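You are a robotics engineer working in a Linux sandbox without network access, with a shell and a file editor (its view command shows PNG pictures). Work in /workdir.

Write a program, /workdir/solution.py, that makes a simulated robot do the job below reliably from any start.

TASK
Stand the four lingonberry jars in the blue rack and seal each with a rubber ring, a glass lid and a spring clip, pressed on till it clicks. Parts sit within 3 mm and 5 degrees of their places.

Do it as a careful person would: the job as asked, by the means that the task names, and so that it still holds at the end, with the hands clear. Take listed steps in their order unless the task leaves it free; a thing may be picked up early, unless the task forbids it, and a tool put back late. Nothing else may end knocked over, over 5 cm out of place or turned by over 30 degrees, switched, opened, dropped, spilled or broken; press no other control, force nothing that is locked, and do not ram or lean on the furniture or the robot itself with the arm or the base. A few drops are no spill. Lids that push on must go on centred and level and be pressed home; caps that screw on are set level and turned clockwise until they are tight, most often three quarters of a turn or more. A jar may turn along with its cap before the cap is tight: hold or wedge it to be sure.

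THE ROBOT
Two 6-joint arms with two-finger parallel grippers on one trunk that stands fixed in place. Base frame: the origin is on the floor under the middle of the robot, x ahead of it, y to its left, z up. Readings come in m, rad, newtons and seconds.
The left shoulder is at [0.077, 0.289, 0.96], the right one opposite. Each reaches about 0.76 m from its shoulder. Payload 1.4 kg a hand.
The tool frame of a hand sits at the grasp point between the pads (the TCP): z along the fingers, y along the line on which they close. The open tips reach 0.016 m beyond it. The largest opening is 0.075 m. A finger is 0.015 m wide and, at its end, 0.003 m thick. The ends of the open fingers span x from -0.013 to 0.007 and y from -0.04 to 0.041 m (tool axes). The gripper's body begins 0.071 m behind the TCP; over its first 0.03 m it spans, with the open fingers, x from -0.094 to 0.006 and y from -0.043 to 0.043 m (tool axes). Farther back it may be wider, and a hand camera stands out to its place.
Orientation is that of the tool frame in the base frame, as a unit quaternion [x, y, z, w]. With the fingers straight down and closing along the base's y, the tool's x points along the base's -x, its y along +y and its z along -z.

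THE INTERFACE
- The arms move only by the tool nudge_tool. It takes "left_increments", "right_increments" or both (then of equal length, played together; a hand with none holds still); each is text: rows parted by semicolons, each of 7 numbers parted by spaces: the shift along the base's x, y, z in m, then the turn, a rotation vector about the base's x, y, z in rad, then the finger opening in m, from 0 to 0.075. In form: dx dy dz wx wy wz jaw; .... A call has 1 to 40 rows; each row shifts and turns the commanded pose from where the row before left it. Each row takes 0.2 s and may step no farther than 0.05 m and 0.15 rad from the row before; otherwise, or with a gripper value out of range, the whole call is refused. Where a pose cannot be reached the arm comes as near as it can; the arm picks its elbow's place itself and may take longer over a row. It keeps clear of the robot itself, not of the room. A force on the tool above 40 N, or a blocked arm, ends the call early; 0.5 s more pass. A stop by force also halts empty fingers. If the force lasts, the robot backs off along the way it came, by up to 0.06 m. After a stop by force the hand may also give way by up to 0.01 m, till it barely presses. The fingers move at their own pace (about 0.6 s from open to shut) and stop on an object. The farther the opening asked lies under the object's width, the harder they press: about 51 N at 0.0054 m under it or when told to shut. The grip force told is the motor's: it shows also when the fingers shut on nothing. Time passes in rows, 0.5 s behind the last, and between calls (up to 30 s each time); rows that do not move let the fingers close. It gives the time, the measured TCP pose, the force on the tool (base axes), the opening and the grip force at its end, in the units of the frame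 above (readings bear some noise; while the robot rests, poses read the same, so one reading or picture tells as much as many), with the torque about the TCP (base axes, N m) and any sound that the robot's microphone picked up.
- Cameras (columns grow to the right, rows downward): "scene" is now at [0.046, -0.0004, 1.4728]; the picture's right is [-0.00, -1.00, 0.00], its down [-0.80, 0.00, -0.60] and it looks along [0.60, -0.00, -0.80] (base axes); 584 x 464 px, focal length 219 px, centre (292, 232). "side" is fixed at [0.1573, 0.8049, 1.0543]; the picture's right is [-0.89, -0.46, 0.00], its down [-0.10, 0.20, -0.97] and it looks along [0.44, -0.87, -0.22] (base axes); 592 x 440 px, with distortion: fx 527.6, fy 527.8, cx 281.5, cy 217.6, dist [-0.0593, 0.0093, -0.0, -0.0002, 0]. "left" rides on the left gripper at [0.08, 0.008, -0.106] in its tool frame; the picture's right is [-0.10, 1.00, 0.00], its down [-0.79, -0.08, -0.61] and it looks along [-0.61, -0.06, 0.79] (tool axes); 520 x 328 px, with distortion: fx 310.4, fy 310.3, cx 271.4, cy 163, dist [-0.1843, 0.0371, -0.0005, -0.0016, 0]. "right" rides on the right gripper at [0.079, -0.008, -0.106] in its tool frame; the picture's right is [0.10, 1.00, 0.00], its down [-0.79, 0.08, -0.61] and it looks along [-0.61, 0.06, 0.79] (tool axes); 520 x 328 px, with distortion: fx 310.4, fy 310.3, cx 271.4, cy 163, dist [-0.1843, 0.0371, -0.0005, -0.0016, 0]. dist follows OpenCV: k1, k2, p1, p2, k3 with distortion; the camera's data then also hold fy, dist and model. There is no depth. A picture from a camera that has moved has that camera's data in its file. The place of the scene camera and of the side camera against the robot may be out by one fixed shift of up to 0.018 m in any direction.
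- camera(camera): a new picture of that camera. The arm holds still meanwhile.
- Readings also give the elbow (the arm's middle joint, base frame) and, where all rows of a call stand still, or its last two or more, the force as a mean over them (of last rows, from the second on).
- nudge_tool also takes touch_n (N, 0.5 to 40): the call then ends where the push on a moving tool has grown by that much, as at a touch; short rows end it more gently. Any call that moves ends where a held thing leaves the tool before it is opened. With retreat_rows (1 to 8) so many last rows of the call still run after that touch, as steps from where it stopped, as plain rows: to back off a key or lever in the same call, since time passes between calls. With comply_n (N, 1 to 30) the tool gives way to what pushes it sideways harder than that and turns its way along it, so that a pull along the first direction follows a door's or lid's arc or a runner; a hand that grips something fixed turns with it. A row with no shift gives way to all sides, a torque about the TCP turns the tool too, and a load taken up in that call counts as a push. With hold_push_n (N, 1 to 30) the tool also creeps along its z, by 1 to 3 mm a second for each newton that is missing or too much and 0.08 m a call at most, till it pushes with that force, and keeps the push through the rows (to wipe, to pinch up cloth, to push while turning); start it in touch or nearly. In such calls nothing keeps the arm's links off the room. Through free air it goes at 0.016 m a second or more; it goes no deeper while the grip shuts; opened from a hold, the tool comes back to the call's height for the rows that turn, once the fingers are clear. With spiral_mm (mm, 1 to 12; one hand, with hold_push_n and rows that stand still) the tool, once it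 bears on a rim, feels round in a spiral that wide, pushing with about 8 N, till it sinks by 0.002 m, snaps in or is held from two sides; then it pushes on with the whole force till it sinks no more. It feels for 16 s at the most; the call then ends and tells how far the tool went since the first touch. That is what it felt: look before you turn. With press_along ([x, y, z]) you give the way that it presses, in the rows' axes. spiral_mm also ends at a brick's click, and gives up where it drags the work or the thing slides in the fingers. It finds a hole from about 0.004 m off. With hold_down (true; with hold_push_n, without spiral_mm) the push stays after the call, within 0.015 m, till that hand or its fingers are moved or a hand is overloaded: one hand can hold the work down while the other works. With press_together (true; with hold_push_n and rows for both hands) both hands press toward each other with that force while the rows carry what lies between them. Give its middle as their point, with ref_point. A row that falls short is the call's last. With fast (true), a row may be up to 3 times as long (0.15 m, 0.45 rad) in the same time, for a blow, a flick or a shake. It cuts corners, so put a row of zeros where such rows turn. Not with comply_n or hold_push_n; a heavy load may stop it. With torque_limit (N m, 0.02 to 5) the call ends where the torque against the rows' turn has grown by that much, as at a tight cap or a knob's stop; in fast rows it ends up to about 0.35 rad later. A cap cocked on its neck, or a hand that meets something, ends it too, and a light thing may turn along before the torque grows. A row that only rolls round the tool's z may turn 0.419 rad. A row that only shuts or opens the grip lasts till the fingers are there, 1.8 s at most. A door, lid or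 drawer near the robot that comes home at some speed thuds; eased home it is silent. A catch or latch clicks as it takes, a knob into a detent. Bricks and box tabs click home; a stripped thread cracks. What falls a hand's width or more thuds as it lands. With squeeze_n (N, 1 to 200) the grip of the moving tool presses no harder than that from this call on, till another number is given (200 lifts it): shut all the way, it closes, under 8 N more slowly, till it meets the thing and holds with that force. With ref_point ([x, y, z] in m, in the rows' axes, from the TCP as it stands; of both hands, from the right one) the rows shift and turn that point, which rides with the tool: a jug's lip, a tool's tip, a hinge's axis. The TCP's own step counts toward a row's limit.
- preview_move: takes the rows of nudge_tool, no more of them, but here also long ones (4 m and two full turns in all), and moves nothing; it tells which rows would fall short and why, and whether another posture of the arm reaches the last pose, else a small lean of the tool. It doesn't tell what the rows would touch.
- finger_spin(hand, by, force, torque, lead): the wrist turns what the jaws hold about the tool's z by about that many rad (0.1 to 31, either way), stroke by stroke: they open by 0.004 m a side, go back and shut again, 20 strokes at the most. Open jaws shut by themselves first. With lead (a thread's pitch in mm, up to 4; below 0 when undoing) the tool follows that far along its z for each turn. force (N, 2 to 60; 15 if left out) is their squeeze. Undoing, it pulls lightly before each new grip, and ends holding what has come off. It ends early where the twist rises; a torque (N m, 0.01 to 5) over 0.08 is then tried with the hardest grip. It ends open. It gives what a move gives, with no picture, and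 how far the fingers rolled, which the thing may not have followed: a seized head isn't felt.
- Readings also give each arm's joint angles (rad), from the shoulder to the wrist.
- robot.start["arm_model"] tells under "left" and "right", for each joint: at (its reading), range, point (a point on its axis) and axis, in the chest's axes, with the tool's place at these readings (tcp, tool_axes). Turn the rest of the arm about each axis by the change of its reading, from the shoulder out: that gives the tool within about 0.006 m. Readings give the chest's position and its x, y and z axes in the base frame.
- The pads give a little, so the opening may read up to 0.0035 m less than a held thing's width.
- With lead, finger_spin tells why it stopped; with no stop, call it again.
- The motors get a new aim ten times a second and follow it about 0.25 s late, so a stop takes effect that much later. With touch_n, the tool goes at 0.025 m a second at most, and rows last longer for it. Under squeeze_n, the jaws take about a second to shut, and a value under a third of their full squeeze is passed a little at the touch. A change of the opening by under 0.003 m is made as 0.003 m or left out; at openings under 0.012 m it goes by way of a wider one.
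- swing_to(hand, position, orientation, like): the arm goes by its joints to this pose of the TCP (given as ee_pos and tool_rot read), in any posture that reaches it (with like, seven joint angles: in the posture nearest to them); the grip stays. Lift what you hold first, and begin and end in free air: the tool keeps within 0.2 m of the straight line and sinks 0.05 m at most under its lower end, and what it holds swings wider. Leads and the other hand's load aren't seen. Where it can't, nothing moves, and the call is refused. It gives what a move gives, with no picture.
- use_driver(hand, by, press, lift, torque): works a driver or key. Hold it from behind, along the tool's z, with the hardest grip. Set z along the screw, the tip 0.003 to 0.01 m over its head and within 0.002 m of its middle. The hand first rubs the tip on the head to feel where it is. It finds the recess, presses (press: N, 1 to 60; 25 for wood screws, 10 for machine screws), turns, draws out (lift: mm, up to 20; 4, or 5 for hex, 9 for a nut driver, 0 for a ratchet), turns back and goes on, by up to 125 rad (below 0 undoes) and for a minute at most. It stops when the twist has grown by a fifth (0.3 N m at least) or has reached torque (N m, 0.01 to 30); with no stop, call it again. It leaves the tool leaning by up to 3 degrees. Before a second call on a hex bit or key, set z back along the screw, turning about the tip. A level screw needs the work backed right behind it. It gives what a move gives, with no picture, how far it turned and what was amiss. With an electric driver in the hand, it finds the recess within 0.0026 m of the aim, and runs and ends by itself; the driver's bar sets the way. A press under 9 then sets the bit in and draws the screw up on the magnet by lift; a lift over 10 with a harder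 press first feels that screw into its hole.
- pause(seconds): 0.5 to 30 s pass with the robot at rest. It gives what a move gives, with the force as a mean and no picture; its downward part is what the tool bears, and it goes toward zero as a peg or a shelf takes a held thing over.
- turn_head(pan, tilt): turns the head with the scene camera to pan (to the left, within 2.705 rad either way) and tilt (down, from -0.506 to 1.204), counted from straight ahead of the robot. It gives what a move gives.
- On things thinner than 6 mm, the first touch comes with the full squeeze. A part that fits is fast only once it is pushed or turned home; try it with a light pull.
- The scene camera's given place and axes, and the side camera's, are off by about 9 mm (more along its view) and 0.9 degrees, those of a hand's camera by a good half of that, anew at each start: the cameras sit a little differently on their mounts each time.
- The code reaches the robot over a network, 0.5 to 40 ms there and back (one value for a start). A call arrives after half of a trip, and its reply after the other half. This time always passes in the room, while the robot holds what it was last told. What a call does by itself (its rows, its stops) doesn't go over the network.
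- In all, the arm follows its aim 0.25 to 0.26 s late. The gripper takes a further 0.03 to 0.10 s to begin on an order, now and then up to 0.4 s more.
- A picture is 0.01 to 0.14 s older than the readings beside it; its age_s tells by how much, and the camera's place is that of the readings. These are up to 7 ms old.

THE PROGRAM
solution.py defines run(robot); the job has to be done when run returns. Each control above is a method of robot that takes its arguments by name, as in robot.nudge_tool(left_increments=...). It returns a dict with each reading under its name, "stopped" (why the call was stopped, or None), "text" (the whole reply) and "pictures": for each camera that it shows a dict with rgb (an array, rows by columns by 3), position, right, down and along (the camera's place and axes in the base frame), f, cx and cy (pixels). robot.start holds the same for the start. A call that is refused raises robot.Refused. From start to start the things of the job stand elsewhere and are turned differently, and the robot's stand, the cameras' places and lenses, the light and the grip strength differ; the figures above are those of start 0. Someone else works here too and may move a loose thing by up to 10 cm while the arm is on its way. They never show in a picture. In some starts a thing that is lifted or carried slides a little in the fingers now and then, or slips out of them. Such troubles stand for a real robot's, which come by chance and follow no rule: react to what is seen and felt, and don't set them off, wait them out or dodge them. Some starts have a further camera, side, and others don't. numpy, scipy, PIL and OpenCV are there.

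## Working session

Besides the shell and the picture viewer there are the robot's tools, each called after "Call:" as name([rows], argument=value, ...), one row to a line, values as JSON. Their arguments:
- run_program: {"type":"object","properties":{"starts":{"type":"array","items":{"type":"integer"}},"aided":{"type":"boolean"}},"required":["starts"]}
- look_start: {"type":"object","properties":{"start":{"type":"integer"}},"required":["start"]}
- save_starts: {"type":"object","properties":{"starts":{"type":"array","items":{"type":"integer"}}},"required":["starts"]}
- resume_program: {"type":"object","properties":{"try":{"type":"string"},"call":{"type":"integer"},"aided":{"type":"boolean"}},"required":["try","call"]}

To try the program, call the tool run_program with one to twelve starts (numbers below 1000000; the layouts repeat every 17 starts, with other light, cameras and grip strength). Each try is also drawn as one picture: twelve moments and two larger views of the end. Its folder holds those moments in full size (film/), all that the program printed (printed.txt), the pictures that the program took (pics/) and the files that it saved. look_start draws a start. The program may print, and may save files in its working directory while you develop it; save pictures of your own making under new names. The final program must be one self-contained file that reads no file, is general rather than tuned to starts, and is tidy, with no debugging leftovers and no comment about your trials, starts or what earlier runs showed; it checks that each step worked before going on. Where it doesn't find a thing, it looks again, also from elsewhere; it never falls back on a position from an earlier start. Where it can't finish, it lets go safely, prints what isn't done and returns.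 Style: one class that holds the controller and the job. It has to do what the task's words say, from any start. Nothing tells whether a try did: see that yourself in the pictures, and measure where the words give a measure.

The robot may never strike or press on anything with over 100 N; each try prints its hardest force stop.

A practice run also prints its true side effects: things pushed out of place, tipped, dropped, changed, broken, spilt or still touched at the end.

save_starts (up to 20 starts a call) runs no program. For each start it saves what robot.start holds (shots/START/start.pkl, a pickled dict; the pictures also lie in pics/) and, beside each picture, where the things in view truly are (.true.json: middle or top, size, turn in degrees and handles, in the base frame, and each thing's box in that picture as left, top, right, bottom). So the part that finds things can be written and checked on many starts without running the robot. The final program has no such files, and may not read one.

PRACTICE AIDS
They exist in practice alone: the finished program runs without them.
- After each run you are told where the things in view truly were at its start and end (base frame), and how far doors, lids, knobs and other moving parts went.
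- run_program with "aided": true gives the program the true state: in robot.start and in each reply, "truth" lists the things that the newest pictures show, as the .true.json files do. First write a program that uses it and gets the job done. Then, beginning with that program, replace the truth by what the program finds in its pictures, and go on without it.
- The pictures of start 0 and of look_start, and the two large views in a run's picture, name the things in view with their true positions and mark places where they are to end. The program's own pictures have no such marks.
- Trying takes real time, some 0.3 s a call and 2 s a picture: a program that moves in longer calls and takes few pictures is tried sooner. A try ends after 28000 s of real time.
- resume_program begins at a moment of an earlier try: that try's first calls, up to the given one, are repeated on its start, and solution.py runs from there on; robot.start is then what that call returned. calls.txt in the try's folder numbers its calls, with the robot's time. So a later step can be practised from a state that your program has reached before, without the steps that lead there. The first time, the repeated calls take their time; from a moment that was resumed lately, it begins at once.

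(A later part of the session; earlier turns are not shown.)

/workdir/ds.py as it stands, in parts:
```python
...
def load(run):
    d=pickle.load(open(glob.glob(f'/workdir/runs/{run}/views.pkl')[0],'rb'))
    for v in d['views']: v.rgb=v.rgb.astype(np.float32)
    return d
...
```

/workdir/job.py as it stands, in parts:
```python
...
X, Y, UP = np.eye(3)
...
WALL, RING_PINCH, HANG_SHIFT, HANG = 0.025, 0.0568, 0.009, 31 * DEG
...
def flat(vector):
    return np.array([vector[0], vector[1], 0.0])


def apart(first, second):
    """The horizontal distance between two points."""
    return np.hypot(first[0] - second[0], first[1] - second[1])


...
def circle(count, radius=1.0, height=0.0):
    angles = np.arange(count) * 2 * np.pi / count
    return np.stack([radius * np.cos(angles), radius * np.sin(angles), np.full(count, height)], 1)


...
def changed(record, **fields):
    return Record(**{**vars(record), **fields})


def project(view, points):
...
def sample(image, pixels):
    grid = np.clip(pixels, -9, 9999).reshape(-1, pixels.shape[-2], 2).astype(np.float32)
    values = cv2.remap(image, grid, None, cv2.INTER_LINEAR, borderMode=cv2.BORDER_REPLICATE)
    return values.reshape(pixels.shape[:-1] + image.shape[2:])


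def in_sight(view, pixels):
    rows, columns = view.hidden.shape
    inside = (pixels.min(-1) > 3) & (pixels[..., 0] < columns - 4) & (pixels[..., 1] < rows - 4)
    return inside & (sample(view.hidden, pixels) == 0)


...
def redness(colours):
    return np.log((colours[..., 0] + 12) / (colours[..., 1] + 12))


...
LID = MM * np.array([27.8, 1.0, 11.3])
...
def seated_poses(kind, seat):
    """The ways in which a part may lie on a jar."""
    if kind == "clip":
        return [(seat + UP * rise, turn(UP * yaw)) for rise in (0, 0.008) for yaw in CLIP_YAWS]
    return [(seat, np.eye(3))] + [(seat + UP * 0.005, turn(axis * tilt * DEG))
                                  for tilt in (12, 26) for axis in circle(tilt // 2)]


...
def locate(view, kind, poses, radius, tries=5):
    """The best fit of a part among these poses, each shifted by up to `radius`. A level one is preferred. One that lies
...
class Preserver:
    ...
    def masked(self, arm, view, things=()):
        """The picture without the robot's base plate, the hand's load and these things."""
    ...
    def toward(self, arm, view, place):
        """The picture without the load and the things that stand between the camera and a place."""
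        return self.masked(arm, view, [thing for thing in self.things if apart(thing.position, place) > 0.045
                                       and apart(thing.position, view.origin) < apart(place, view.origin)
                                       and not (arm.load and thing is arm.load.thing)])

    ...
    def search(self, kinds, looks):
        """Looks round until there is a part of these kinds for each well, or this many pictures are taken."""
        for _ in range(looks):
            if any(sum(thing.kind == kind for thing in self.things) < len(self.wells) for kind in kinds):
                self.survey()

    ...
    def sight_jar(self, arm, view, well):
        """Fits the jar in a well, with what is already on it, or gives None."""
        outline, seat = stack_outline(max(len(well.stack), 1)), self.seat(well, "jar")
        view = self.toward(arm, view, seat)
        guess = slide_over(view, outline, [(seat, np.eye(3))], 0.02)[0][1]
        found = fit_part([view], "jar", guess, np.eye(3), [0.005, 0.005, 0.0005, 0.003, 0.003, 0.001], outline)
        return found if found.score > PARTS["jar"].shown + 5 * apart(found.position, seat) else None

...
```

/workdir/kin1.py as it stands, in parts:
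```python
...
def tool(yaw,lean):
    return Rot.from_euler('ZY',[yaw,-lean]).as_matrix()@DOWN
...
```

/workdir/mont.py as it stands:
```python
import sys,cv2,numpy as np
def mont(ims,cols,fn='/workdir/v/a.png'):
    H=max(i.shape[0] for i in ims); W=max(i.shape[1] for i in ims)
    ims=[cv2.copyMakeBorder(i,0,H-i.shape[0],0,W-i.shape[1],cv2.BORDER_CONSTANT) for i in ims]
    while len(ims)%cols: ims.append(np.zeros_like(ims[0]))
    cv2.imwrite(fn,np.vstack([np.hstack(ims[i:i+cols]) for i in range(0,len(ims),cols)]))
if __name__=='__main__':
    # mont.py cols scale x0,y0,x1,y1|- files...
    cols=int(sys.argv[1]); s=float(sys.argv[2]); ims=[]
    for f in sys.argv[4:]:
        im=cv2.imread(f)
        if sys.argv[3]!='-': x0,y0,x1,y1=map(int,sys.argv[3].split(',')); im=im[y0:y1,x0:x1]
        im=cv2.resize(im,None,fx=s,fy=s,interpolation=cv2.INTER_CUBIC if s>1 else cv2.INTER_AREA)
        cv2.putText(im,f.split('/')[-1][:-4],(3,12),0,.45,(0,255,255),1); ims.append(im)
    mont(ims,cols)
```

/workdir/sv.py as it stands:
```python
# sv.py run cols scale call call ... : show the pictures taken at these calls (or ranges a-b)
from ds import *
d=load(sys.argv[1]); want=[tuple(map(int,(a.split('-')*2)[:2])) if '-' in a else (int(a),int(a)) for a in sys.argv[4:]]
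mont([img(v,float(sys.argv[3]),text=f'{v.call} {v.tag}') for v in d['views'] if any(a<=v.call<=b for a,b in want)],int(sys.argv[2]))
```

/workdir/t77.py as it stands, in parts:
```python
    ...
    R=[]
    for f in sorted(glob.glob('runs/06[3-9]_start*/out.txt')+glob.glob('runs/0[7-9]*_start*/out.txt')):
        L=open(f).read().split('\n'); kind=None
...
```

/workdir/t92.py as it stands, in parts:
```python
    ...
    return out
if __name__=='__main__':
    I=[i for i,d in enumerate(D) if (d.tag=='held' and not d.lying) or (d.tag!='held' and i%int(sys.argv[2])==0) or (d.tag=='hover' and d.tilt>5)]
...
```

```bash
cd /workdir && grep -h "EXAMINE lid" runs/0[5-9]*/out.txt | python3 -c "
import sys,re,numpy as np
R=[]
for l in sys.stdin:
    m=re.search(r'EXAMINE lid (\w+) tilt ([\d.]+) ([\d.]+) \((\S+) (\S+) (\S+)\) truth \(([\d.]+), (\d+)',l)
    if m: R.append((m[1],float(m[2]),float(m[3]),float(m[6]),float(m[7]),int(m[8])))
ok=[r for r in R if r[4]<=.822 and r[4]>.819 and r[5]<4]
print(len(R),len(ok),np.percentile([r[3] for r in ok],[0,1,10,50,90,99,100]))
print(sorted(ok,key=lambda r:-r[3])[:8])
print([r for r in R if r not in ok and r[0]=='seated'])
print([r for r in R if r not in ok and r[0]=='crooked'][:30])
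"; grep -h "EXAMINE ring" runs/0[5-9]*/out.txt | python3 -c "
import sys,re,numpy as np
R=[]
for l in sys.stdin:
    m=re.search(r'EXAMINE ring (\w+) tilt ([\d.]+) ([\d.]+) \((\S+) (\S+) (\S+)\) truth \(([\d.]+), (\d+)',l)
    if m: R.append((m[1],float(m[2]),float(m[3]),float(m[6]),float(m[7]),int(m[8])))
ok=[r for r in R if r[4]<=.814 and r[4]>.811 and r[5]<3]
print(len(R),len(ok),np.percentile([r[3] for r in ok],[0,1,10,50,90,99,100]))
print([r for r in R if r not in ok and r[0]=='seated'])
"; sed -n 30,120p wrap.py | cut -c1-220
```

```text
370 354 [-5.3   -3.647 -1.5   -0.     2.7    6.235  7.1  ]
[('seated', 0.1, 0.75, 7.1, 0.821, 0), ('seated', 0.2, 0.86, 6.8, 0.821, 0), ('crooked', 0.2, 0.72, 6.7, 0.821, 0), ('seated', 0.1, 0.8, 6.5, 0.821, 0), ('crooked', 0.3, 0.71, 6.0, 0.821, 0), ('seated', 0.2, 0.81, 5.9, 0.821, 0), ('seated', 0.0, 0.76, 5.2, 0.821, 0), ('seated', 0.1, 0.77, 5.1, 0.821, 0)]
[('seated', 0.1, 0.78, 8.5, 0.827, 180), ('seated', 0.2, 0.82, 2.9, 0.756, 0), ('seated', 0.1, 0.77, 8.6, 0.827, 180)]
[('crooked', 0.6, 0.74, 1.5, 0.825, 9), ('crooked', 0.2, 0.8, 3.7, 0.824, 10), ('crooked', 15.1, 0.76, 1.7, 0.824, 5), ('crooked', 0.3, 0.82, 3.5, 0.824, 8), ('crooked', 0.3, 0.68, 2.4, 0.825, 8), ('crooked', 0.3, 0.88, 2.2, 0.824, 8), ('crooked', 0.3, 0.79, 0.7, 0.824, 5)]
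418 323 [-4.7   -3.456 -2.2   -1.1    0.4    2.212  2.6  ]
[('seated', 1.2, 0.92, -0.5, 0.813, 180), ('seated', 1.9, 0.9, -1.0, 0.813, 180), ('seated', 0.7, 0.87, -2.3, 0.813, 180)]
    def say(s,*a): print(f"[{s.robot.n} {s.reading['time_s']:.0f}s]",*a,file=s.out,flush=True)
    def report(s,t): s.say('TROUBLE' if 'sealed' not in str(t) else 'ok',t)
    def ck(s): 
        os.makedirs('ck',exist_ok=True); d={k:v for k,v in vars(s).items() if k not in('out','views','tag','t0','robot','reading','heard','prepare')}; d['n']=s.robot.n; pickle.dump(d,open(f'ck/{s.robot.n}.pkl','wb'))
    def picture(s,arm):
        v=super().picture(arm); v.arm=arm.name; v.tag=s.tag; v.truth=s.robot.now; v.call=s.robot.n
        w=changed(v,rgb=v.rgb.astype(np.uint8),mount=arm.mount,step=s.step,snap=pickle.dumps(dict(load=arm.load,rack=s.rack,wells=s.wells,things=s.things,well=getattr(s,'cur',None),arms=[changed(a,blank=None) for a in s.
        s.views.append(w); return v
    def send(s,arm,*a,**k):
        ok=super().send(arm,*a,**k)
        odd=[l for l in s.reading['text'].split('\n') if not l.startswith(('left_','right_','time','chest','head','left joints','right joints','truth','stops so far'))]
        if odd: s.say('  !',arm.name,[o[:110] for o in odd])
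        return ok
    def true(s,kind,p):
        T=[t for t in s.robot.now if KIND.get(t['name'])==kind]
        return min(T,key=lambda t:np.linalg.norm(centre(t)-p)) if T else None
    def survey(s):
        t=s.tag; s.tag='search'; super().survey(); s.tag=t; s.say(' survey',{k:sum(t.kind==k for t in s.things) for k in PARTS})
    def fit_all(s,level,kind): s.tag='search'; super().fit_all(level,kind)
    def next_move(s,kind,wells):
        s.step+=1; s.ck(); t=time.process_time(); m=super().next_move(kind,wells); s.say(f'=== step {s.step} {kind} known {len(s.loose(kind))} plan {time.process_time()-t:.1f}s',m and f'{m.arm.name} {m.thing.position.rou
        if m: s.cur=m.well
        s.tag='take'
        if s.step>s.limit: raise KeyboardInterrupt
        return m
    def sight_again(s,arm,view,thing,r):
        ok=super().sight_again(arm,view,thing,r); t=s.true(thing.kind,thing.position); s.say(' seen' if ok else ' NOT SEEN',thing.position.round(4),'tilt',tl(thing.frame),f'score {thing.score:.2f}',t and (t['centre'],t['
    def aim_again(s,arm,t):
        s.tag='over'; r=super().aim_again(arm,t); s.say(' again',None if r is None else mm(r)); return r
    def reach_in(s,arm,p):
        try: super().reach_in(arm,p)
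        finally: s.say(' in err',mm(s.pose(arm)[0]-p)); s.tag='held'
    def pinch_lightly(s,arm):
        super().pinch_lightly(arm); s.say(' pinch',arm.jaw,s.reading[arm.name+'_grasp_force'])
    def see_load(s,arm,view,*a):
        p=arm.load.position.copy(); f=super().see_load(arm,view,*a); l=arm.load
        s.say(' load',mm(l.position),'d',mm(f.position-p),f'pitch {np.arctan2(-f.frame[0,2],-f.frame[2,2])/DEG:.1f} roll {f.frame[1,2]/DEG:.1f} score {f.score:.2f}/{f.known:.2f} w {s.opening(arm):.4f}'); return f
    def sight_jar(s,arm,view,well):
        f=super().sight_jar(arm,view,well); s.say(' jar',f and (mm(f.position-s.seat(well,'jar')),round(float(f.score),2))); return f
    def sight_rack(s,arm,view,*a):
        f=super().sight_rack(arm,view,*a); s.say(' rack',f and (mm(f.position-s.rack.position),round(float(f.fit),2),f.seen)); return f
    def put(s,arm,well): s.tag='put'; return super().put(arm,well)
    def let_go(s,arm,o):
        super().let_go(arm,o); s.tag='inspect'
    def press(s,arm):
        z=s.pose(arm)[0].copy(); n=s.robot.n; e=z-arm.aim[0]; r=super().press(arm); s.say(' press',s.heard,'steps',s.robot.n-n-1,'before',mm(e),'moved',mm(s.pose(arm)[0]-z)); return r
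    def centre(s,*a): s.say(' PINCH'); s.tag='pinch'; return super().centre(*a)
    def lower(s,arm,po,fr,seat):
        r=super().lower(arm,po,fr,seat); p,f=s.pose(arm); s.say(' lower',r,'load off seat',mm(p+f@arm.load.position-seat)); s.tag='put'; return r
    def set_down(s,arm,po,fr):
        t=arm.load.thing; n=s.robot.n; super().set_down(arm,po,fr); s.say(' SET DOWN',t.kind,t.position.round(3),'tilt',tl(t.frame),'lean',f'{angle_between(-UP,fr[:,2])/DEG:.0f}','calls',s.robot.n-n)
    def free_place(s,m):
        t=time.process_time(); r=super().free_place(m); s.say(' free place',r,len(s.vacated),f'{time.process_time()-t:.1f}s'); return r
    def find_seat(s,*a): r=super().find_seat(*a); s.tag='hover'; return r
    def loosen(s,m): s.tag='take'; super().loosen(m); s.tag='take'
    def examine(s,arm,view,well,thing):
        r=super().examine(arm,view,well,thing); t=s.true(thing.kind,thing.position); j=s.true('jar',s.seat(well,'jar')+UP*.03)
        s.say(' EXAMINE',thing.kind,r,'tilt',tl(thing.frame),f'{thing.score:.2f}',mm(thing.position-s.seat(well,thing.kind)),'truth',t and (t['centre'][2],t['tilt'],j and mm((centre(t)-centre(j))[:2])))
        if s.cheat and t and thing.kind in('ring','lid') and t['tilt']>2:
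            thing.frame=tilt_to(unit(UP+.18*unit(flat(centre(t)-centre(j))))); return 'crooked'
        return r
    def save(s):
        pickle.dump(dict(views=s.views,arms=s.arms,rack=s.rack,things=s.things,sightings=s.rack_sightings),open('views.pkl','wb')); s.say('real',round(time.time()-s.t0))
def develop(robot,ck=None,limit=40,cheat=False,cls=Dev):
    b=cls(robot,ck); b.limit=limit; b.cheat=cheat
    try:
        if ck: b.prepare=lambda:None
        b.attempt(b.work); b.finish()
    except KeyboardInterrupt: b.say('LIMIT')
    except Exception: b.say(traceback.format_exc())
    finally: b.say('stacks',[len(w.stack) for w in b.wells]); b.save()
```

```bash
cd /workdir && cat > t102.py <<'E'
import glob,re,collections
C=collections.defaultdict(collections.Counter); ex=collections.defaultdict(list)
for f in sorted(glob.glob('runs/0[5-9]*/out.txt')):
    kind=None; seq=''
    def flush():
        if kind and seq:
            C[kind][seq]+=1
            if 'FF' in seq: ex[kind].append((f[5:-8],seq))
    for l in open(f):
        m=re.search(r'=== step \d+ (\w+)',l)
        if m: flush(); kind=m[1]; seq=''
        elif ' lower True' in l: seq+='T'
        elif ' lower False' in l: seq+='F'
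        elif 'left the tool' in l and seq: seq+='x'
    flush()
for k in C: print(k,dict(C[k])); print('   ',ex[k])
E
python3 t102.py; awk -F'[][ ]' '$2>=860 && $2<=960' runs/096_start4111/out.txt | cut -c1-170 | head -70
```

```text
jar {'T': 330, 'FFFT': 2, 'FT': 19, 'FFFFFF': 2}
    [('053_start43', 'FFFT'), ('060_start44', 'FFFFFF'), ('089_start3016', 'FFFT'), ('096_start4109', 'FFFFFF')]
ring {'T': 334}
    []
lid {'T': 314, 'FT': 24, 'FFFFFF': 11, 'FFFFFT': 1, 'FFFT': 2, 'FFT': 1, 'FFFFFx': 1}
    [('053_start38', 'FFFFFF'), ('063_start23', 'FFFFFF'), ('063_start23', 'FFFFFT'), ('069_start113', 'FFFT'), ('074_start314', 'FFFT'), ('080_start1012', 'FFT'), ('082_start1013', 'FFFFFF'), ('086_start1007', 'FFFFFF'), ('086_start1007', 'FFFFFF'), ('087_start1012', 'FFFFFF'), ('087_start1012', 'FFFFFF'), ('088_start1014', 'FFFFFF'), ('088_start1014', 'FFFFFF'), ('089_start3015', 'FFFFFF'), ('089_start3015', 'FFFFFF'), ('096_start4111', 'FFFFFx')]
clip {'T': 331, 'FT': 7, 'FFFT': 1, 'FF': 1, 'TT': 4, 'TTTTTT': 1, 'TTTFT': 1}
    [('069_start112', 'FFFT'), ('077_start5001', 'FF')]
[861 1410s]  press  steps 9 before (1.7 -0.8 12.8) moved (-2.7 0.7 -2.3)
[864 1413s]  load (22.1 0.5 39.9) d (2.0 0.6 -2.0) pitch 33.8 roll -0.4 score 0.56/0.48 w 0.0148
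[864 1413s]  jar None
[867 1421s]  lower True load off seat (-0.2 -4.7 7.2)
[874 1443s]   ! left ['stopped in row 13 (left hand): the arm was blocked; the commanded pose is now the measured one']
[876 1444s]  press  steps 8 before (1.9 -1.3 12.1) moved (-1.8 2.2 -1.4)
[877 1446s] TROUBLE the clip doesn't go down onto its seat
[885 1459s]  SET DOWN clip [0.368 0.26  0.748] tilt 1.1 lean 34 calls 8
[885 1459s] === step 17 clip known 3 plan 0.9s left [0.368 0.26  0.748] tilt 1.1 cost 0.4 lean 15 yaw -52 side 0
[889 1466s]  seen [0.3684 0.2633 0.7443] tilt 11.9 score 0.75 ([0.361, 0.255, 0.77], 12)
[893 1473s]  seen [0.3703 0.26   0.7444] tilt 12.7 score 0.68 ([0.361, 0.255, 0.77], 12)
[897 1480s]  seen [0.3701 0.2642 0.744 ] tilt 13.3 score 0.76 ([0.361, 0.255, 0.77], 12)
[901 1488s]  again (1.1 -4.4 0.0)
[903 1493s]  in err (0.1 0.1 0.5)
[908 1499s]  load (12.4 0.0 46.6) d (-0.4 0.0 0.1) pitch 16.6 roll -0.2 score 0.71/0.42 w 0.0144
[912 1505s]  load (12.4 0.0 46.6) d (0.2 0.4 -1.0) pitch 16.4 roll -0.6 score 0.67/0.63 w 0.0144
[912 1505s]  jar ('(-0.6 -2.4 -0.6)', 0.65)
[916 1510s]  load (12.4 0.0 46.6) d (0.1 0.4 -0.1) pitch 17.1 roll -0.0 score 0.55/0.54 w 0.0144
[916 1510s]  jar ('(-0.1 -2.8 -0.7)', 0.61)
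[918 1516s]  lower True load off seat (1.5 -1.8 4.4)
[925 1538s]   ! left ['stopped in row 13 (left hand): the arm was blocked; the commanded pose is now the measured one']
[927 1539s]  press  steps 8 before (1.0 -1.3 9.4) moved (1.6 -0.8 -0.5)
[930 1543s]  load (17.3 -0.2 43.1) d (4.9 -0.2 -3.6) pitch 24.8 roll 0.9 score 0.56/0.37 w 0.0144
[930 1543s]  jar ('(0.8 -2.2 0.6)', 0.63)
[934 1553s]  lower True load off seat (1.2 0.1 5.0)
[942 1579s]   ! left ['stopped in row 11 (left hand): the arm was blocked; the commanded pose is now the measured one']
[944 1580s]  press  steps 9 before (0.9 0.2 10.0) moved (0.0 2.5 -1.1)
[947 1584s]  load (18.8 0.2 42.2) d (1.4 0.4 -0.8) pitch 27.3 roll 0.1 score 0.54/0.36 w 0.0148
[947 1584s]  jar ('(-1.1 -0.4 -1.7)', 0.53)
[951 1594s]  lower True load off seat (4.7 -3.0 6.5)
[958 1616s]   ! left ['stopped in row 13 (left hand): the arm was blocked; the commanded pose is now the measured one']
[960 1617s]  press  steps 8 before (1.1 -0.3 11.4) moved (-0.9 0.1 0.8)
```

```bash
cd /workdir && awk -F'[][ ]' '$2>=960' runs/096_start4111/out.txt | cut -c1-170 | grep -v " load (\| again\| in err" | head -50; for r in 053_start38 063_start23; do grep -n -A14 -m1 "lower False" runs/$r/out.txt | head -3; done; grep -B30 -A8 -m1 "lid doesn't go down" runs/053_start38/out.txt | cut -c1-150 | grep -v " load (" 
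```

```text
[960 1617s]  press  steps 8 before (1.1 -0.3 11.4) moved (-0.9 0.1 0.8)
[963 1621s]  jar ('(-0.6 -3.8 -2.7)', 0.57)
[967 1631s]  lower False load off seat (6.5 -3.9 13.7)
[972 1639s]  jar ('(-2.2 -2.1 0.1)', 0.5)
[976 1649s]  lower True load off seat (3.2 0.7 0.5)
[977 1651s]   ! left ['heard: snap']
[978 1652s]  press heard: snap steps 1 before (0.4 -2.2 5.5) moved (0.1 -0.0 -1.7)
[984 1659s]  EXAMINE clip seated tilt 1.5 0.67 (0.4 -1.1 -1.9) truth (0.826, 0, '(-0.6 -0.5)')
[984 1659s] === step 18 clip known 2 plan 0.6s right [ 0.594 -0.495  0.741] tilt 11.5 cost 2.0 lean 35 yaw -20 side 0
[990 1670s]  seen [ 0.5947 -0.4992  0.7446] tilt 10.3 score 0.80 ([0.489, -0.264, 0.772], 0)
[1002 1689s]  jar ('(5.0 -2.4 -0.8)', 0.63)
[1006 1694s]  jar ('(2.9 -3.5 1.1)', 0.59)
[1010 1704s]  lower True load off seat (0.3 0.3 1.5)
[1014 1715s]   ! right ['heard: snap']
[1015 1716s]  press heard: snap steps 4 before (0.4 0.3 6.5) moved (-0.3 -1.9 -4.0)
[1021 1722s]  EXAMINE clip seated tilt 0.2 0.70 (1.9 -4.2 -1.3) truth (0.826, 0, '(1.7 100.3)')
[1021 1722s] === step 19 clip known 1 plan 0.3s right [ 0.48  -0.271  0.748] tilt 1.6 cost 0.0 lean 10 yaw 4 side 0
[1025 1728s]  seen [ 0.4876 -0.2701  0.7497] tilt 0.0 score 0.73 ([0.489, -0.264, 0.772], 0)
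[1037 1746s]  jar ('(0.0 -3.3 -0.1)', 0.72)
[1041 1750s]  jar ('(1.0 -3.4 -0.2)', 0.79)
[1043 1756s]  lower True load off seat (-0.3 1.6 0.4)
[1047 1767s]   ! right ['heard: snap']
[1048 1767s]  press heard: snap steps 4 before (-0.5 1.4 5.4) moved (0.3 -2.6 -1.6)
[1054 1774s]  EXAMINE clip seated tilt 0.4 0.64 (0.1 -3.7 -1.1) truth (0.826, 0, '(-0.0 0.2)')
[1055 1778s] ok Well 1: jar sealed
[1055 1778s] ok Well 2: jar sealed
[1055 1778s] ok Well 3: jar sealed
[1055 1778s] ok Well 4: jar sealed
[1055 1778s] stacks [4, 4, 4, 4]
[1055 1778s] real 2624
143:[387 637s]  lower False load off seat (6.9 6.1 7.4)
144-[390 640s]  load (7.0 0.1 14.4) d (0.1 0.1 -0.1) pitch 26.2 roll -0.1 score 0.74/0.70 w 0.0551
145-[390 640s]  jar ('(3.0 1.8 -0.5)', 0.74)
148:[429 765s]  lower False load off seat (5.5 3.2 7.7)
149-[433 771s]  load (7.3 -0.0 17.0) d (0.1 -0.2 -0.3) pitch 11.1 roll 0.2 score 0.78/0.72 w 0.0552
150-[433 771s]  jar ('(-0.8 0.2 -0.4)', 0.75)
[438 719s]  jar ('(0.4 0.4 -0.4)', 0.75)
[440 724s]  lower True load off seat (0.2 0.2 0.9)
[445 730s]  jar ('(1.8 0.9 -0.4)', 0.65)
[445 730s]  EXAMINE lid seated tilt 0.0 0.78 (2.3 0.7 0.3) truth (0.821, 0, '(1.0 0.0)')
[445 730s] === step 12 lid known 1 plan 0.4s left [0.515 0.173 0.733] tilt 19.3 cost 5.4 lean 25 yaw -1 side 0
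[448 736s]  seen [0.5132 0.1741 0.7425] tilt 13.4 score 0.85 ([0.518, 0.171, 0.754], 15)
[452 742s]  again (-0.6 0.7 0.0)
[453 745s]  in err (-2.9 -0.5 0.7)
[460 755s]  jar ('(3.2 -1.4 -0.5)', 0.66)
[465 764s]  jar ('(1.9 -1.1 -0.8)', 0.7)
[469 774s]  lower False load off seat (1.9 -3.3 6.2)
[472 777s]  jar ('(2.6 -1.4 -0.1)', 0.74)
[474 782s]  lower False load off seat (2.1 -3.6 5.5)
[479 789s]  jar ('(1.5 -2.4 -0.3)', 0.75)
[481 794s]  lower False load off seat (0.4 -1.8 5.6)
[484 797s]  jar ('(2.6 -1.5 -0.4)', 0.77)
[487 804s]  lower False load off seat (1.9 -3.0 5.7)
[490 808s]  jar ('(2.1 -1.1 -0.0)', 0.74)
[494 817s]  lower False load off seat (1.3 -2.6 5.5)
[499 825s]  jar ('(1.8 -2.6 -0.5)', 0.74)
[503 835s]  lower False load off seat (0.9 0.1 5.5)
[504 836s] TROUBLE the lid doesn't go down onto its seat
[510 849s] === step 13 lid known 1 plan 0.4s left [0.515 0.175 0.743] tilt 0.0 cost 1.6 lean 20 yaw -0 side 0
[513 856s]  seen [0.5154 0.1734 0.744 ] tilt 14.7 score 0.84 ([0.522, 0.169, 0.753], 14)
[515 860s]  again (-1.0 0.0 0.0)
[516 863s]  in err (0.5 -1.4 2.3)
[523 873s]  jar ('(2.6 -1.7 -0.1)', 0.65)
```

```bash
cd /workdir && awk -F'[][ ]' '$2>=170 && $2<=275' runs/096_start4109/out.txt | cut -c1-170; python3 sv.py 096_start4109 3 0.9 180-200
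```

```text
[171 272s]  seen [ 0.5351 -0.4571  0.7431] tilt 13.0 score 0.60 ([0.542, -0.425, 0.776], 0)
[176 280s]  again (-0.4 -0.5 0.0)
[177 283s]  in err (-0.2 0.6 1.7)
[181 286s]  load (24.7 2.7 60.6) d (12.0 2.7 -4.2) pitch 27.7 roll -0.9 score 0.68/0.53 w 0.0573
[185 295s]  load (25.0 2.9 61.1) d (0.3 0.2 0.5) pitch 29.3 roll -2.1 score 0.64/0.58 w 0.0573
[185 295s]  rack ('(3.8 6.7 0.3)', 0.86, 94)
[191 306s]  load (25.0 2.9 61.1) d (0.1 -0.0 -0.5) pitch 28.5 roll -1.8 score 0.48/0.44 w 0.0573
[191 306s]  rack None
[193 312s]  lower False load off seat (9.1 4.6 12.6)
[196 315s]  load (25.0 2.9 61.1) d (0.4 0.0 -0.6) pitch 28.9 roll -1.9 score 0.48/0.43 w 0.0573
[196 315s]  rack None
[198 321s]  lower False load off seat (10.4 6.7 13.1)
[201 324s]  load (26.4 2.2 59.8) d (1.4 -0.7 -1.3) pitch 29.5 roll -1.5 score 0.46/0.36 w 0.0570
[201 324s]  rack None
[204 333s]  lower False load off seat (14.3 9.5 14.3)
[207 336s]  load (26.4 2.2 59.8) d (-0.1 0.0 0.5) pitch 29.5 roll -0.8 score 0.49/0.46 w 0.0570
[207 336s]  rack None
[209 342s]  lower False load off seat (7.2 3.8 13.3)
[212 346s]  load (26.4 2.2 59.8) d (-0.3 0.1 0.4) pitch 29.1 roll -1.2 score 0.49/0.45 w 0.0570
[212 346s]  rack None
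[214 351s]  lower False load off seat (10.7 10.4 14.5)
[218 357s]  load (26.4 2.2 59.8) d (-0.2 0.4 0.1) pitch 29.2 roll -1.5 score 0.49/0.45 w 0.0570
[218 357s]  rack None
[222 368s]  lower False load off seat (12.1 4.2 13.8)
[223 369s] TROUBLE the jar doesn't go down onto its seat
[231 383s]  SET DOWN jar [ 0.524 -0.453  0.745] tilt 0.4 lean 30 calls 8
[231 383s] === step 5 jar known 2 plan 0.4s right [ 0.524 -0.453  0.745] tilt 0.4 cost 2.5 lean 15 yaw -3 side 0
[235 389s]  seen [ 0.5236 -0.4516  0.7496] tilt 0.1 score 0.51 ([0.547, -0.423, 0.776], 0)
[238 395s]  again (2.3 -0.1 0.0)
[240 400s]  in err (-0.5 -0.3 -0.2)
[244 403s]  load (14.2 -0.7 68.9) d (-2.1 -0.7 6.5) pitch 13.5 roll 0.6 score 0.76/0.56 w 0.0570
[248 411s]  load (14.2 -0.7 68.9) d (0.1 0.2 0.8) pitch 13.9 roll 0.6 score 0.60/0.59 w 0.0570
[248 411s]  rack ('(3.9 -4.6 1.1)', 0.77, 84)
[252 417s]  load (14.2 -0.7 68.9) d (0.2 0.2 0.4) pitch 13.8 roll 0.4 score 0.62/0.62 w 0.0570
[252 417s]  rack ('(-3.9 0.2 1.0)', 0.95, 42)
[254 423s]  lower True load off seat (0.2 0.3 1.8)
[260 430s]  jar ('(-0.2 0.7 -0.0)', 0.68)
[260 430s]  EXAMINE jar seated tilt 0.0 0.51 (-0.0 -0.0 1.4) truth (0.784, 0, '(0.0 0.0)')
[260 430s] === step 6 ring known 4 plan 2.8s right [ 0.438 -0.271  0.766] tilt 1.1 cost 0.0 lean 10 yaw 4 side -1
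[264 438s]  seen [ 0.4391 -0.2734  0.7651] tilt 0.2 score 0.89 ([0.451, -0.254, 0.767], 0)
[266 445s]  in err (0.5 0.1 0.7)
[268 447s]  pinch 0.0568 0.8
```

View /workdir/v/a.png

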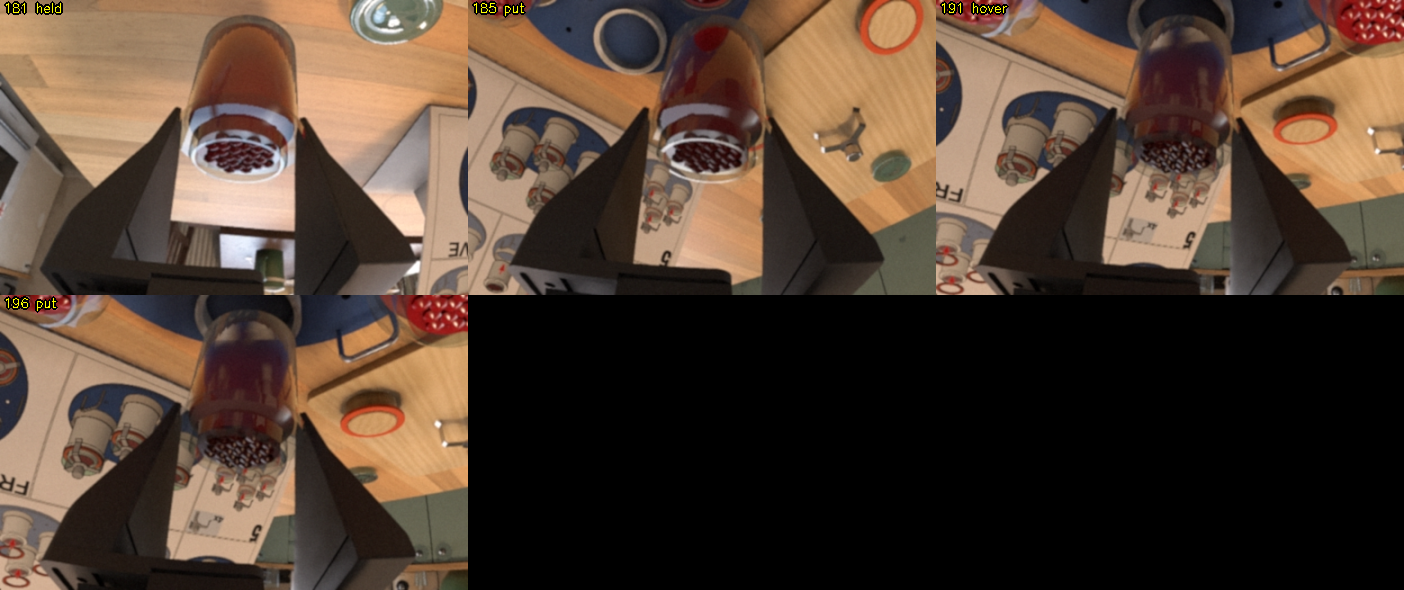

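```bash
cd /workdir && cat ds.py | head -40; grep -n "def picture" -A22 src/c_arm.py; grep -n "def toward" -A14 src/c_arm.py; grep -n "def masked" -A14 src/c_arm.py
```

```text
import sys,glob; sys.path.insert(0,'/workdir')
from wrap import *
from mont import mont
def load(run):
    d=pickle.load(open(glob.glob(f'/workdir/runs/{run}/views.pkl')[0],'rb'))
    for v in d['views']: v.rgb=v.rgb.astype(np.float32)
    return d
def img(v,s=1,crop=None,sets=(),text=''):
    im=cv2.resize(v.rgb[...,::-1].astype(np.uint8),None,fx=s,fy=s,interpolation=cv2.INTER_CUBIC if s>1 else cv2.INTER_AREA)
    for uv,col in sets:
        for p in uv:
            if np.all(np.abs(p)<3000): cv2.circle(im,(int(round((p[0]+.5)*s-.5)),int(round((p[1]+.5)*s-.5))),1 if s>=2 else 0,col,-1)
    if crop is not None:
        x0,y0,x1,y1=[int(c*s) for c in crop]; im=cv2.copyMakeBorder(im,2000,2000,2000,2000,0)[y0+2000:y1+2000,x0+2000:x1+2000].copy()
    if text: cv2.putText(im,text,(3,12),0,.42,(0,0,0),3); cv2.putText(im,text,(3,12),0,.42,(0,255,255),1)
    return im
RUNS=['031_start2','031_start5']+[f'033_start{s}' for s in(4,7,9,13,14,16)]
def world(d):
    """truth -> model world, by the rack"""
    t=[t for v in d['views'] for t in v.truth if 'rack' in t['name']][0]
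    y=turn_between(np.eye(3),d['rack'].frame)[2]-t['yaw']*DEG; y=(y+np.pi/4)%(np.pi/2)-np.pi/4; R=turn(UP*y)
    return lambda c: R@(np.array(c)-flat(t['centre']))+flat(d['rack'].position)
def closeups(kind):
    for r in RUNS:
        d=load(r); W=world(d)
        for v in d['views']:
            if isinstance(v.tag,dict) and KIND[v.tag['name']]==kind: yield r,v,v.tag,W(v.tag['centre'])
def box(v,c,half):
    u=project(v,c); return (u[0]-half,u[1]-half,u[0]+half,u[1]+half)
def rect(v,o,ex,ey,half=.05,s=8):
    a=np.arange(-half*1000*s,half*1000*s)/s/1000; P=o+a[None,:,None]*ex-a[:,None,None]*ey
    im=cv2.remap(v.rgb,project(v,P).astype(np.float32),None,cv2.INTER_CUBIC); im=np.clip(im/np.percentile(im,97),0,1)**.9*255; im=im[...,::-1].astype(np.uint8).copy(); n=len(a)
    for k in range(-int(half*100),int(half*100)+1):
        u=int(n/2+k*10*s); cv2.line(im,(u,0),(u,8),(0,0,0)); cv2.line(im,(0,u),(8,u),(0,0,0)); cv2.putText(im,str(k*10),(u-8,20),0,.35,(0,0,0)); cv2.putText(im,str(-k*10),(10,u+4),0,.35,(0,0,0))
        for j in range(-int(half*100),int(half*100)+1): cv2.circle(im,(u,int(n/2+j*10*s)),1,(255,255,0),-1)
    return im
HT={'jar':.0365,'ring':.0015,'lid':.0065,'clip':.0225}
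def draw(v,f,s=1.5,half=78,text='',outline=None):
    px,_=template(v,outline or OUTLINE[f.kind],f.position,f.frame)
    return img(v,s,box(v,f.position+f.frame[:,2]*HT[f.kind],half),[(px,(255,255,0))],text)
230:    def picture(self, arm):
231-        """A picture of the hand's camera, placed in the room by the arm's true pose."""
232-        view = make_view(self.robot.camera(camera=arm.name)["pictures"][arm.name])
233-        view.joints, view.opening = self.joints(arm), self.opening(arm)
234-        return self.placed(arm, view)
235-
236-    def placed(self, arm, view):
237-        position, frame = view.tool = true_pose(arm.side, view.joints, arm.flaws)
238-        view.origin, view.axes = position + frame @ arm.mount[0], frame @ arm.mount[1]
239-        view.hidden = np.zeros_like(view.hidden)
240-        for points in finger_points(view.opening) + [PALM]:
241-            paint(view.hidden, view, position + points @ frame.T)
242-        view.hidden = cv2.dilate(view.hidden, np.ones((9, 9), np.uint8))
243-        return view
244-
245-    def masked(self, arm, view, things=()):
246-        """The picture without the robot's base plate, the hand's load and these things."""
247-        rows, columns = view.hidden.shape
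248-        grid = np.dstack(np.meshgrid(np.arange(4, columns, 8), np.arange(4, rows, 8)))
249-        plate = on_level(view, grid, min(BASE_TOP - 0.03, view.origin[2]))[..., 0] < BASE_FRONT
250-        hidden = cv2.resize(plate.astype(np.uint8), (columns, rows), interpolation=cv2.INTER_NEAREST)
251-        for thing in things:
252-            paint(hidden, view, points_of(thing))
257:    def toward(self, arm, view, place):
258-        """The picture without the load and the things that stand between the camera and a place."""
259-        return self.masked(arm, view, [thing for thing in self.things if apart(thing.position, place) > 0.045
260-                                       and apart(thing.position, view.origin) < apart(place, view.origin)
261-                                       and not (arm.load and thing is arm.load.thing)])
262-
263-    def look_near(self, arm, position, frame, points):
264-        """Takes a picture of some points from near a pose and turned like it, so that the arm's errors are the same."""
265-        obstacles, options = self.obstacles(), []
266-        for shift in product((0, 0.04), (0, -0.04, 0.04, -0.075, 0.075), (-0.065, -0.1, -0.135), (0, 0.035)):
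267-            look = self.raised(arm, (position + frame @ shift[:3] + UP * shift[3], frame), 0)
268-            if self.slack(arm, *look) > 0:
269-                view = self.placed(arm, changed(arm.blank, joints=self.motor_angles(arm, *look), opening=arm.jaw))
270-                view = self.toward(arm, view, points.mean(0))
271-                shown = in_sight(view, project(view, points)).mean()
245:    def masked(self, arm, view, things=()):
246-        """The picture without the robot's base plate, the hand's load and these things."""
247-        rows, columns = view.hidden.shape
248-        grid = np.dstack(np.meshgrid(np.arange(4, columns, 8), np.arange(4, rows, 8)))
249-        plate = on_level(view, grid, min(BASE_TOP - 0.03, view.origin[2]))[..., 0] < BASE_FRONT
250-        hidden = cv2.resize(plate.astype(np.uint8), (columns, rows), interpolation=cv2.INTER_NEAREST)
251-        for thing in things:
252-            paint(hidden, view, points_of(thing))
253-        for piece in PIECES[arm.load.thing.kind] if arm.load else ():
254-            paint(hidden, view, view.tool[0] + (arm.load.position + piece @ arm.load.frame.T) @ view.tool[1].T)
255-        return changed(view, hidden=view.hidden | cv2.dilate(hidden, np.ones((5, 5), np.uint8)))
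256-
257-    def toward(self, arm, view, place):
258-        """The picture without the load and the things that stand between the camera and a place."""
259-        return self.masked(arm, view, [thing for thing in self.things if apart(thing.position, place) > 0.045
```

```bash
cd /workdir && cat > t103.py <<'E'
from ds import *
from multiprocessing import Pool
def one(d):
    out=[]
    try: D=pickle.load(open(d+'/views.pkl','rb'))
    except Exception: return out
    for v in D['views']:
        if v.tag not in('put','hover') or not hasattr(v,'snap'): continue
        s=pickle.loads(v.snap)
        if not s['load'] or s['load'].thing.kind!='clip' or not s.get('well'): continue
        p=Preserver.__new__(Preserver); p.things=s['things']; p.rack=s['rack']; p.wells=s['wells']
        arm=changed([a for a in s['arms'] if a.name==v.arm][0],load=s['load']); well=s['well']
        v=changed(v,rgb=v.rgb.astype(np.float32))
        seat=p.seat(well,'lid')
        if apart(seat,v.tool[0])>.06: continue
        try: jar=p.sight_jar(arm,v,well)
        except Exception as e: continue
        pos=flat(jar.position if jar else seat)+UP*seat[2]
        w=p.masked(arm,v)
        px=project(w,pos+circle(24,.0255,LID[2])); r=redness(sample(w.rgb,px)); ok=in_sight(w,px)
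        px2=project(w,pos+circle(24,WALL,0)); r2=redness(sample(w.rgb,px2))
        T=[t for t in v.truth if 'lid' in t['name'] and apart(t['centre'],seat)<.03 and t['centre'][2]>.8]
        out.append((d[5:],v.call,v.tag,bool(T),bool(jar),int(ok.sum()),float(np.percentile(r[ok],40)) if ok.sum()>3 else np.nan,float(np.percentile(r,40)),float(np.percentile(r2,40))))
    return out
if __name__=='__main__':
    R=sum(Pool(6).map(one,sorted(glob.glob('runs/0[6-9]*_start*'))),[]); pickle.dump(R,open('cl.pkl','wb'))
    Y_=[r for r in R if r[3]]; print(len(R),len(Y_))
    for k in (5,6,7,8): print(k,np.nanpercentile([r[k] for r in Y_],[0,1,10,50,90,99,100]).round(2))
    print(sorted(Y_,key=lambda r:-r[7])[:6]); print([r for r in R if not r[3]][:20])
E
nproc; time python3 t103.py
```

```text
2
499 490
5 [ 7.  9. 12. 17. 23. 24. 24.]
6 [-0.22 -0.19 -0.11 -0.04  0.02  0.15  0.16]
7 [-0.19 -0.17 -0.09 -0.02  0.04  0.14  0.16]
8 [-0.16 -0.13 -0.04  0.03  0.09  0.15  0.22]
[('096_start4111', 815, 'put', True, True, 17, 0.15977703034877777, 0.15611547231674194, 0.06890760362148285), ('096_start4111', 912, 'put', True, True, 22, 0.15699422359466553, 0.1532333493232727, 0.04970146715641022), ('069_start110', 603, 'hover', True, True, 13, 0.08873976767063141, 0.1510821282863617, 0.1623254269361496), ('096_start4111', 799, 'put', True, True, 17, 0.14859063923358917, 0.14778901636600494, 0.054189398884773254), ('096_start4111', 783, 'hover', True, True, 18, 0.15850408375263214, 0.14107075333595276, 0.02133682183921337), ('096_start4105', 730, 'hover', True, True, 7, 0.16426393389701843, 0.14013315737247467, 0.16834332048892975)]
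[('070_start112', 714, 'hover', False, True, 17, -0.04412481188774109, -0.017290784046053886, 0.010011211968958378), ('070_start112', 721, 'put', False, True, 18, -0.05140508711338043, -0.01814427226781845, -0.0002471950137987733), ('090_start4004', 549, 'hover', False, True, 21, -0.045909710228443146, -0.03615373373031616, -0.03916725516319275), ('090_start4004', 576, 'put', False, True, 19, -0.011612794362008572, 0.006703615188598633, 0.1270454078912735), ('090_start4004', 580, 'hover', False, True, 12, -0.013726245611906052, 0.0031239797826856375, -0.025125816464424133), ('090_start4004', 607, 'put', False, True, 24, -0.04593375325202942, -0.04593375325202942, 0.04155045375227928), ('090_start4004', 611, 'hover', False, True, 12, -0.010289156809449196, 0.015331892296671867, 0.019800832495093346), ('090_start4004', 642, 'hover', False, True, 20, -0.07089919596910477, -0.06954062730073929, 0.010520746931433678), ('096_start4111', 972, 'put', False, True, 16, 0.08773890882730484, 0.145291268825531, 0.761788010597229)]
real	0m18.470s
user	0m28.123s
sys	0m5.050s
```

```bash
cd /workdir && python3 sv.py 096_start4111 3 0.9 912 916 947 963 972 984; python3 - <<'E'
import pickle
for r in pickle.load(open('/workdir/cl.pkl','rb')):
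    if r[0]=='096_start4111' and 900<r[1]<990: print(r[1:6],[round(x,2) for x in r[6:]])
E
```

```text
(912, 'put', True, True, 22) [0.16, 0.15, 0.05]
(916, 'hover', True, True, 14) [0.02, 0.05, 0.07]
(930, 'put', True, True, 14) [0.14, 0.06, 0.04]
(947, 'put', True, True, 15) [-0.1, -0.07, 0.07]
(963, 'put', True, True, 16) [0.11, 0.12, 0.07]
(972, 'put', False, True, 16) [0.09, 0.15, 0.76]
```

View /workdir/v/a.png

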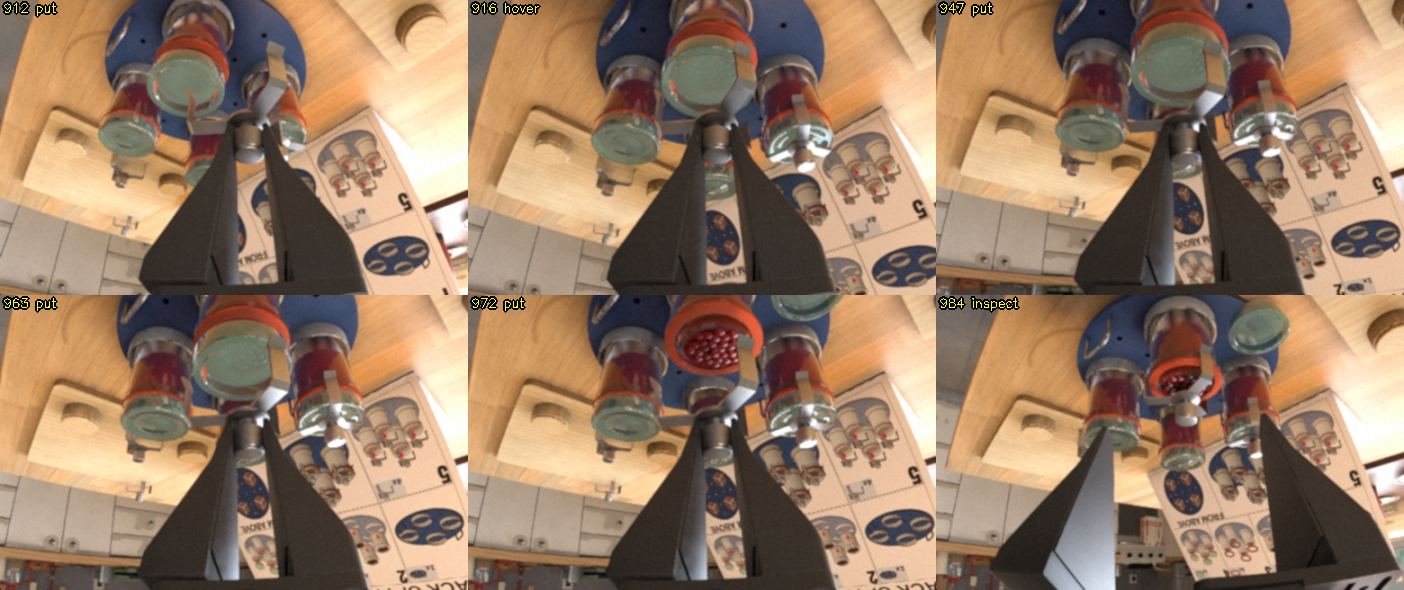

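```bash
cd /workdir && cat > t104.py <<'E'
from ds import *
from multiprocessing import Pool
def red(v,pos,fr,pts,pc):
    px=project(v,pos+pts@fr.T); r=redness(sample(v.rgb,px))[in_sight(v,px)]
    return float(np.percentile(r,pc)) if len(r)>8 else np.nan
def one(d):
    out=[]
    try: D=pickle.load(open(d+'/views.pkl','rb'))
    except Exception: return out
    for v in D['views']:
        if v.tag not in('inspect','put','hover') or not hasattr(v,'snap'): continue
        s=pickle.loads(v.snap); well=s.get('well')
        if not well: continue
        n=len(well.stack); ld=s['load']
        what='clip' if ld and ld.thing.kind=='clip' and v.tag!='inspect' else {1:'bare',2:'lid'}.get(n) if v.tag=='inspect' and not ld else None
        if not what: continue
        p=Preserver.__new__(Preserver); p.things=s['things']; p.rack=s['rack']; p.wells=s['wells']
        arm=changed([a for a in s['arms'] if a.name==v.arm][0],load=ld)
        v=changed(v,rgb=v.rgb.astype(np.float32)); seat=p.seat(well,'lid')
        if apart(seat,v.tool[0])>.16: continue
        T=[t for t in v.truth if 'lid' in t['name'] and apart(t['centre'],seat)<.03 and t['centre'][2]>.8]
        if what=='clip':
            jar=p.sight_jar(arm,v,well); pos,fr,sc=flat(jar.position if jar else seat)+UP*seat[2],np.eye(3),0
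        else:
            if what=='bare' and v.call%3: continue
            v=p.toward(arm,v,seat); f=locate(v,'lid',seated_poses('lid',seat),0.02); pos,fr,sc=f.position,f.frame,f.score
        out.append((d[5:],v.call,what,bool(T),round(float(sc),2),red(v,pos,fr,circle(24,.0255,LID[2]),40),red(v,pos,fr,circle(24,WALL),40),red(v,pos,fr,circle(24,.012,LID[2]),50),red(v,pos,fr,circle(24,.015,.006),50)))
    return out
if __name__=='__main__':
    R=sum(Pool(2).map(one,sorted(glob.glob('runs/0[7-9]*_start*'))),[]); pickle.dump(R,open('cl.pkl','wb'))
    for what in('clip','lid','bare'):
      for there in (True,False):
        Y_=[r for r in R if r[2]==what and r[3]==there]
        if not Y_: continue
        print(what,there,len(Y_))
        for k in (4,5,6,7,8): print('   ',k,np.nanpercentile([r[k] for r in Y_],[0,1,10,50,90,99,100]).round(2),sum(np.isnan(r[k]) for r in Y_))
E
time python3 t104.py
```

```text
clip True 446
    4 [0. 0. 0. 0. 0. 0. 0.] 0
    5 [-0.19 -0.16 -0.09 -0.03  0.04  0.14  0.18] 0
    6 [-0.15 -0.11 -0.04  0.03  0.1   0.15  0.22] 1
    7 [-0.25 -0.23 -0.17 -0.1  -0.03  0.04  0.18] 2
    8 [-0.24 -0.23 -0.18 -0.1  -0.03  0.04  0.13] 3
clip False 15
    4 [0. 0. 0. 0. 0. 0. 0.] 0
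    5 [-0.07 -0.07 -0.05  0.    0.13  0.15  0.15] 0
    6 [-0.05 -0.04 -0.01  0.05  0.27  0.69  0.76] 0
    7 [-0.12 -0.12 -0.12 -0.07  0.79  0.85  0.86] 0
    8 [-0.14 -0.14 -0.12 -0.08  0.85  0.88  0.88] 0
lid True 233
    4 [0.45 0.66 0.71 0.81 0.87 0.92 0.94] 0
    5 [-0.19 -0.17 -0.13 -0.06 -0.    0.03  0.04] 0
    6 [-0.2  -0.12 -0.07 -0.    0.07  0.13  0.16] 0
    7 [-0.25 -0.23 -0.19 -0.11 -0.05  0.02  0.04] 0
    8 [-0.26 -0.23 -0.18 -0.11 -0.04  0.02  0.03] 0
lid False 7
    4 [0.32 0.32 0.34 0.74 0.79 0.82 0.82] 0
    5 [-0.12 -0.11 -0.08 -0.05  0.13  0.3   0.32] 0
    6 [-0.06 -0.06 -0.02  0.05  0.18  0.22  0.23] 0
    7 [-0.16 -0.16 -0.14 -0.06  0.65  0.71  0.71] 0
    8 [-0.17 -0.17 -0.14 -0.02  0.65  0.67  0.67] 0
bare False 83
    4 [0.28 0.32 0.41 0.49 0.57 0.62 0.63] 0
    5 [-0.1  -0.04  0.17  0.64  0.76  0.82  0.84] 0
    6 [0.18 0.34 0.49 0.75 0.82 0.87 0.93] 0
    7 [0.24 0.48 0.71 0.91 1.12 1.34 1.38] 0
    8 [0.23 0.46 0.7  0.87 1.11 1.39 1.43] 0
real	0m36.291s
user	0m56.083s
sys	0m4.674s
```

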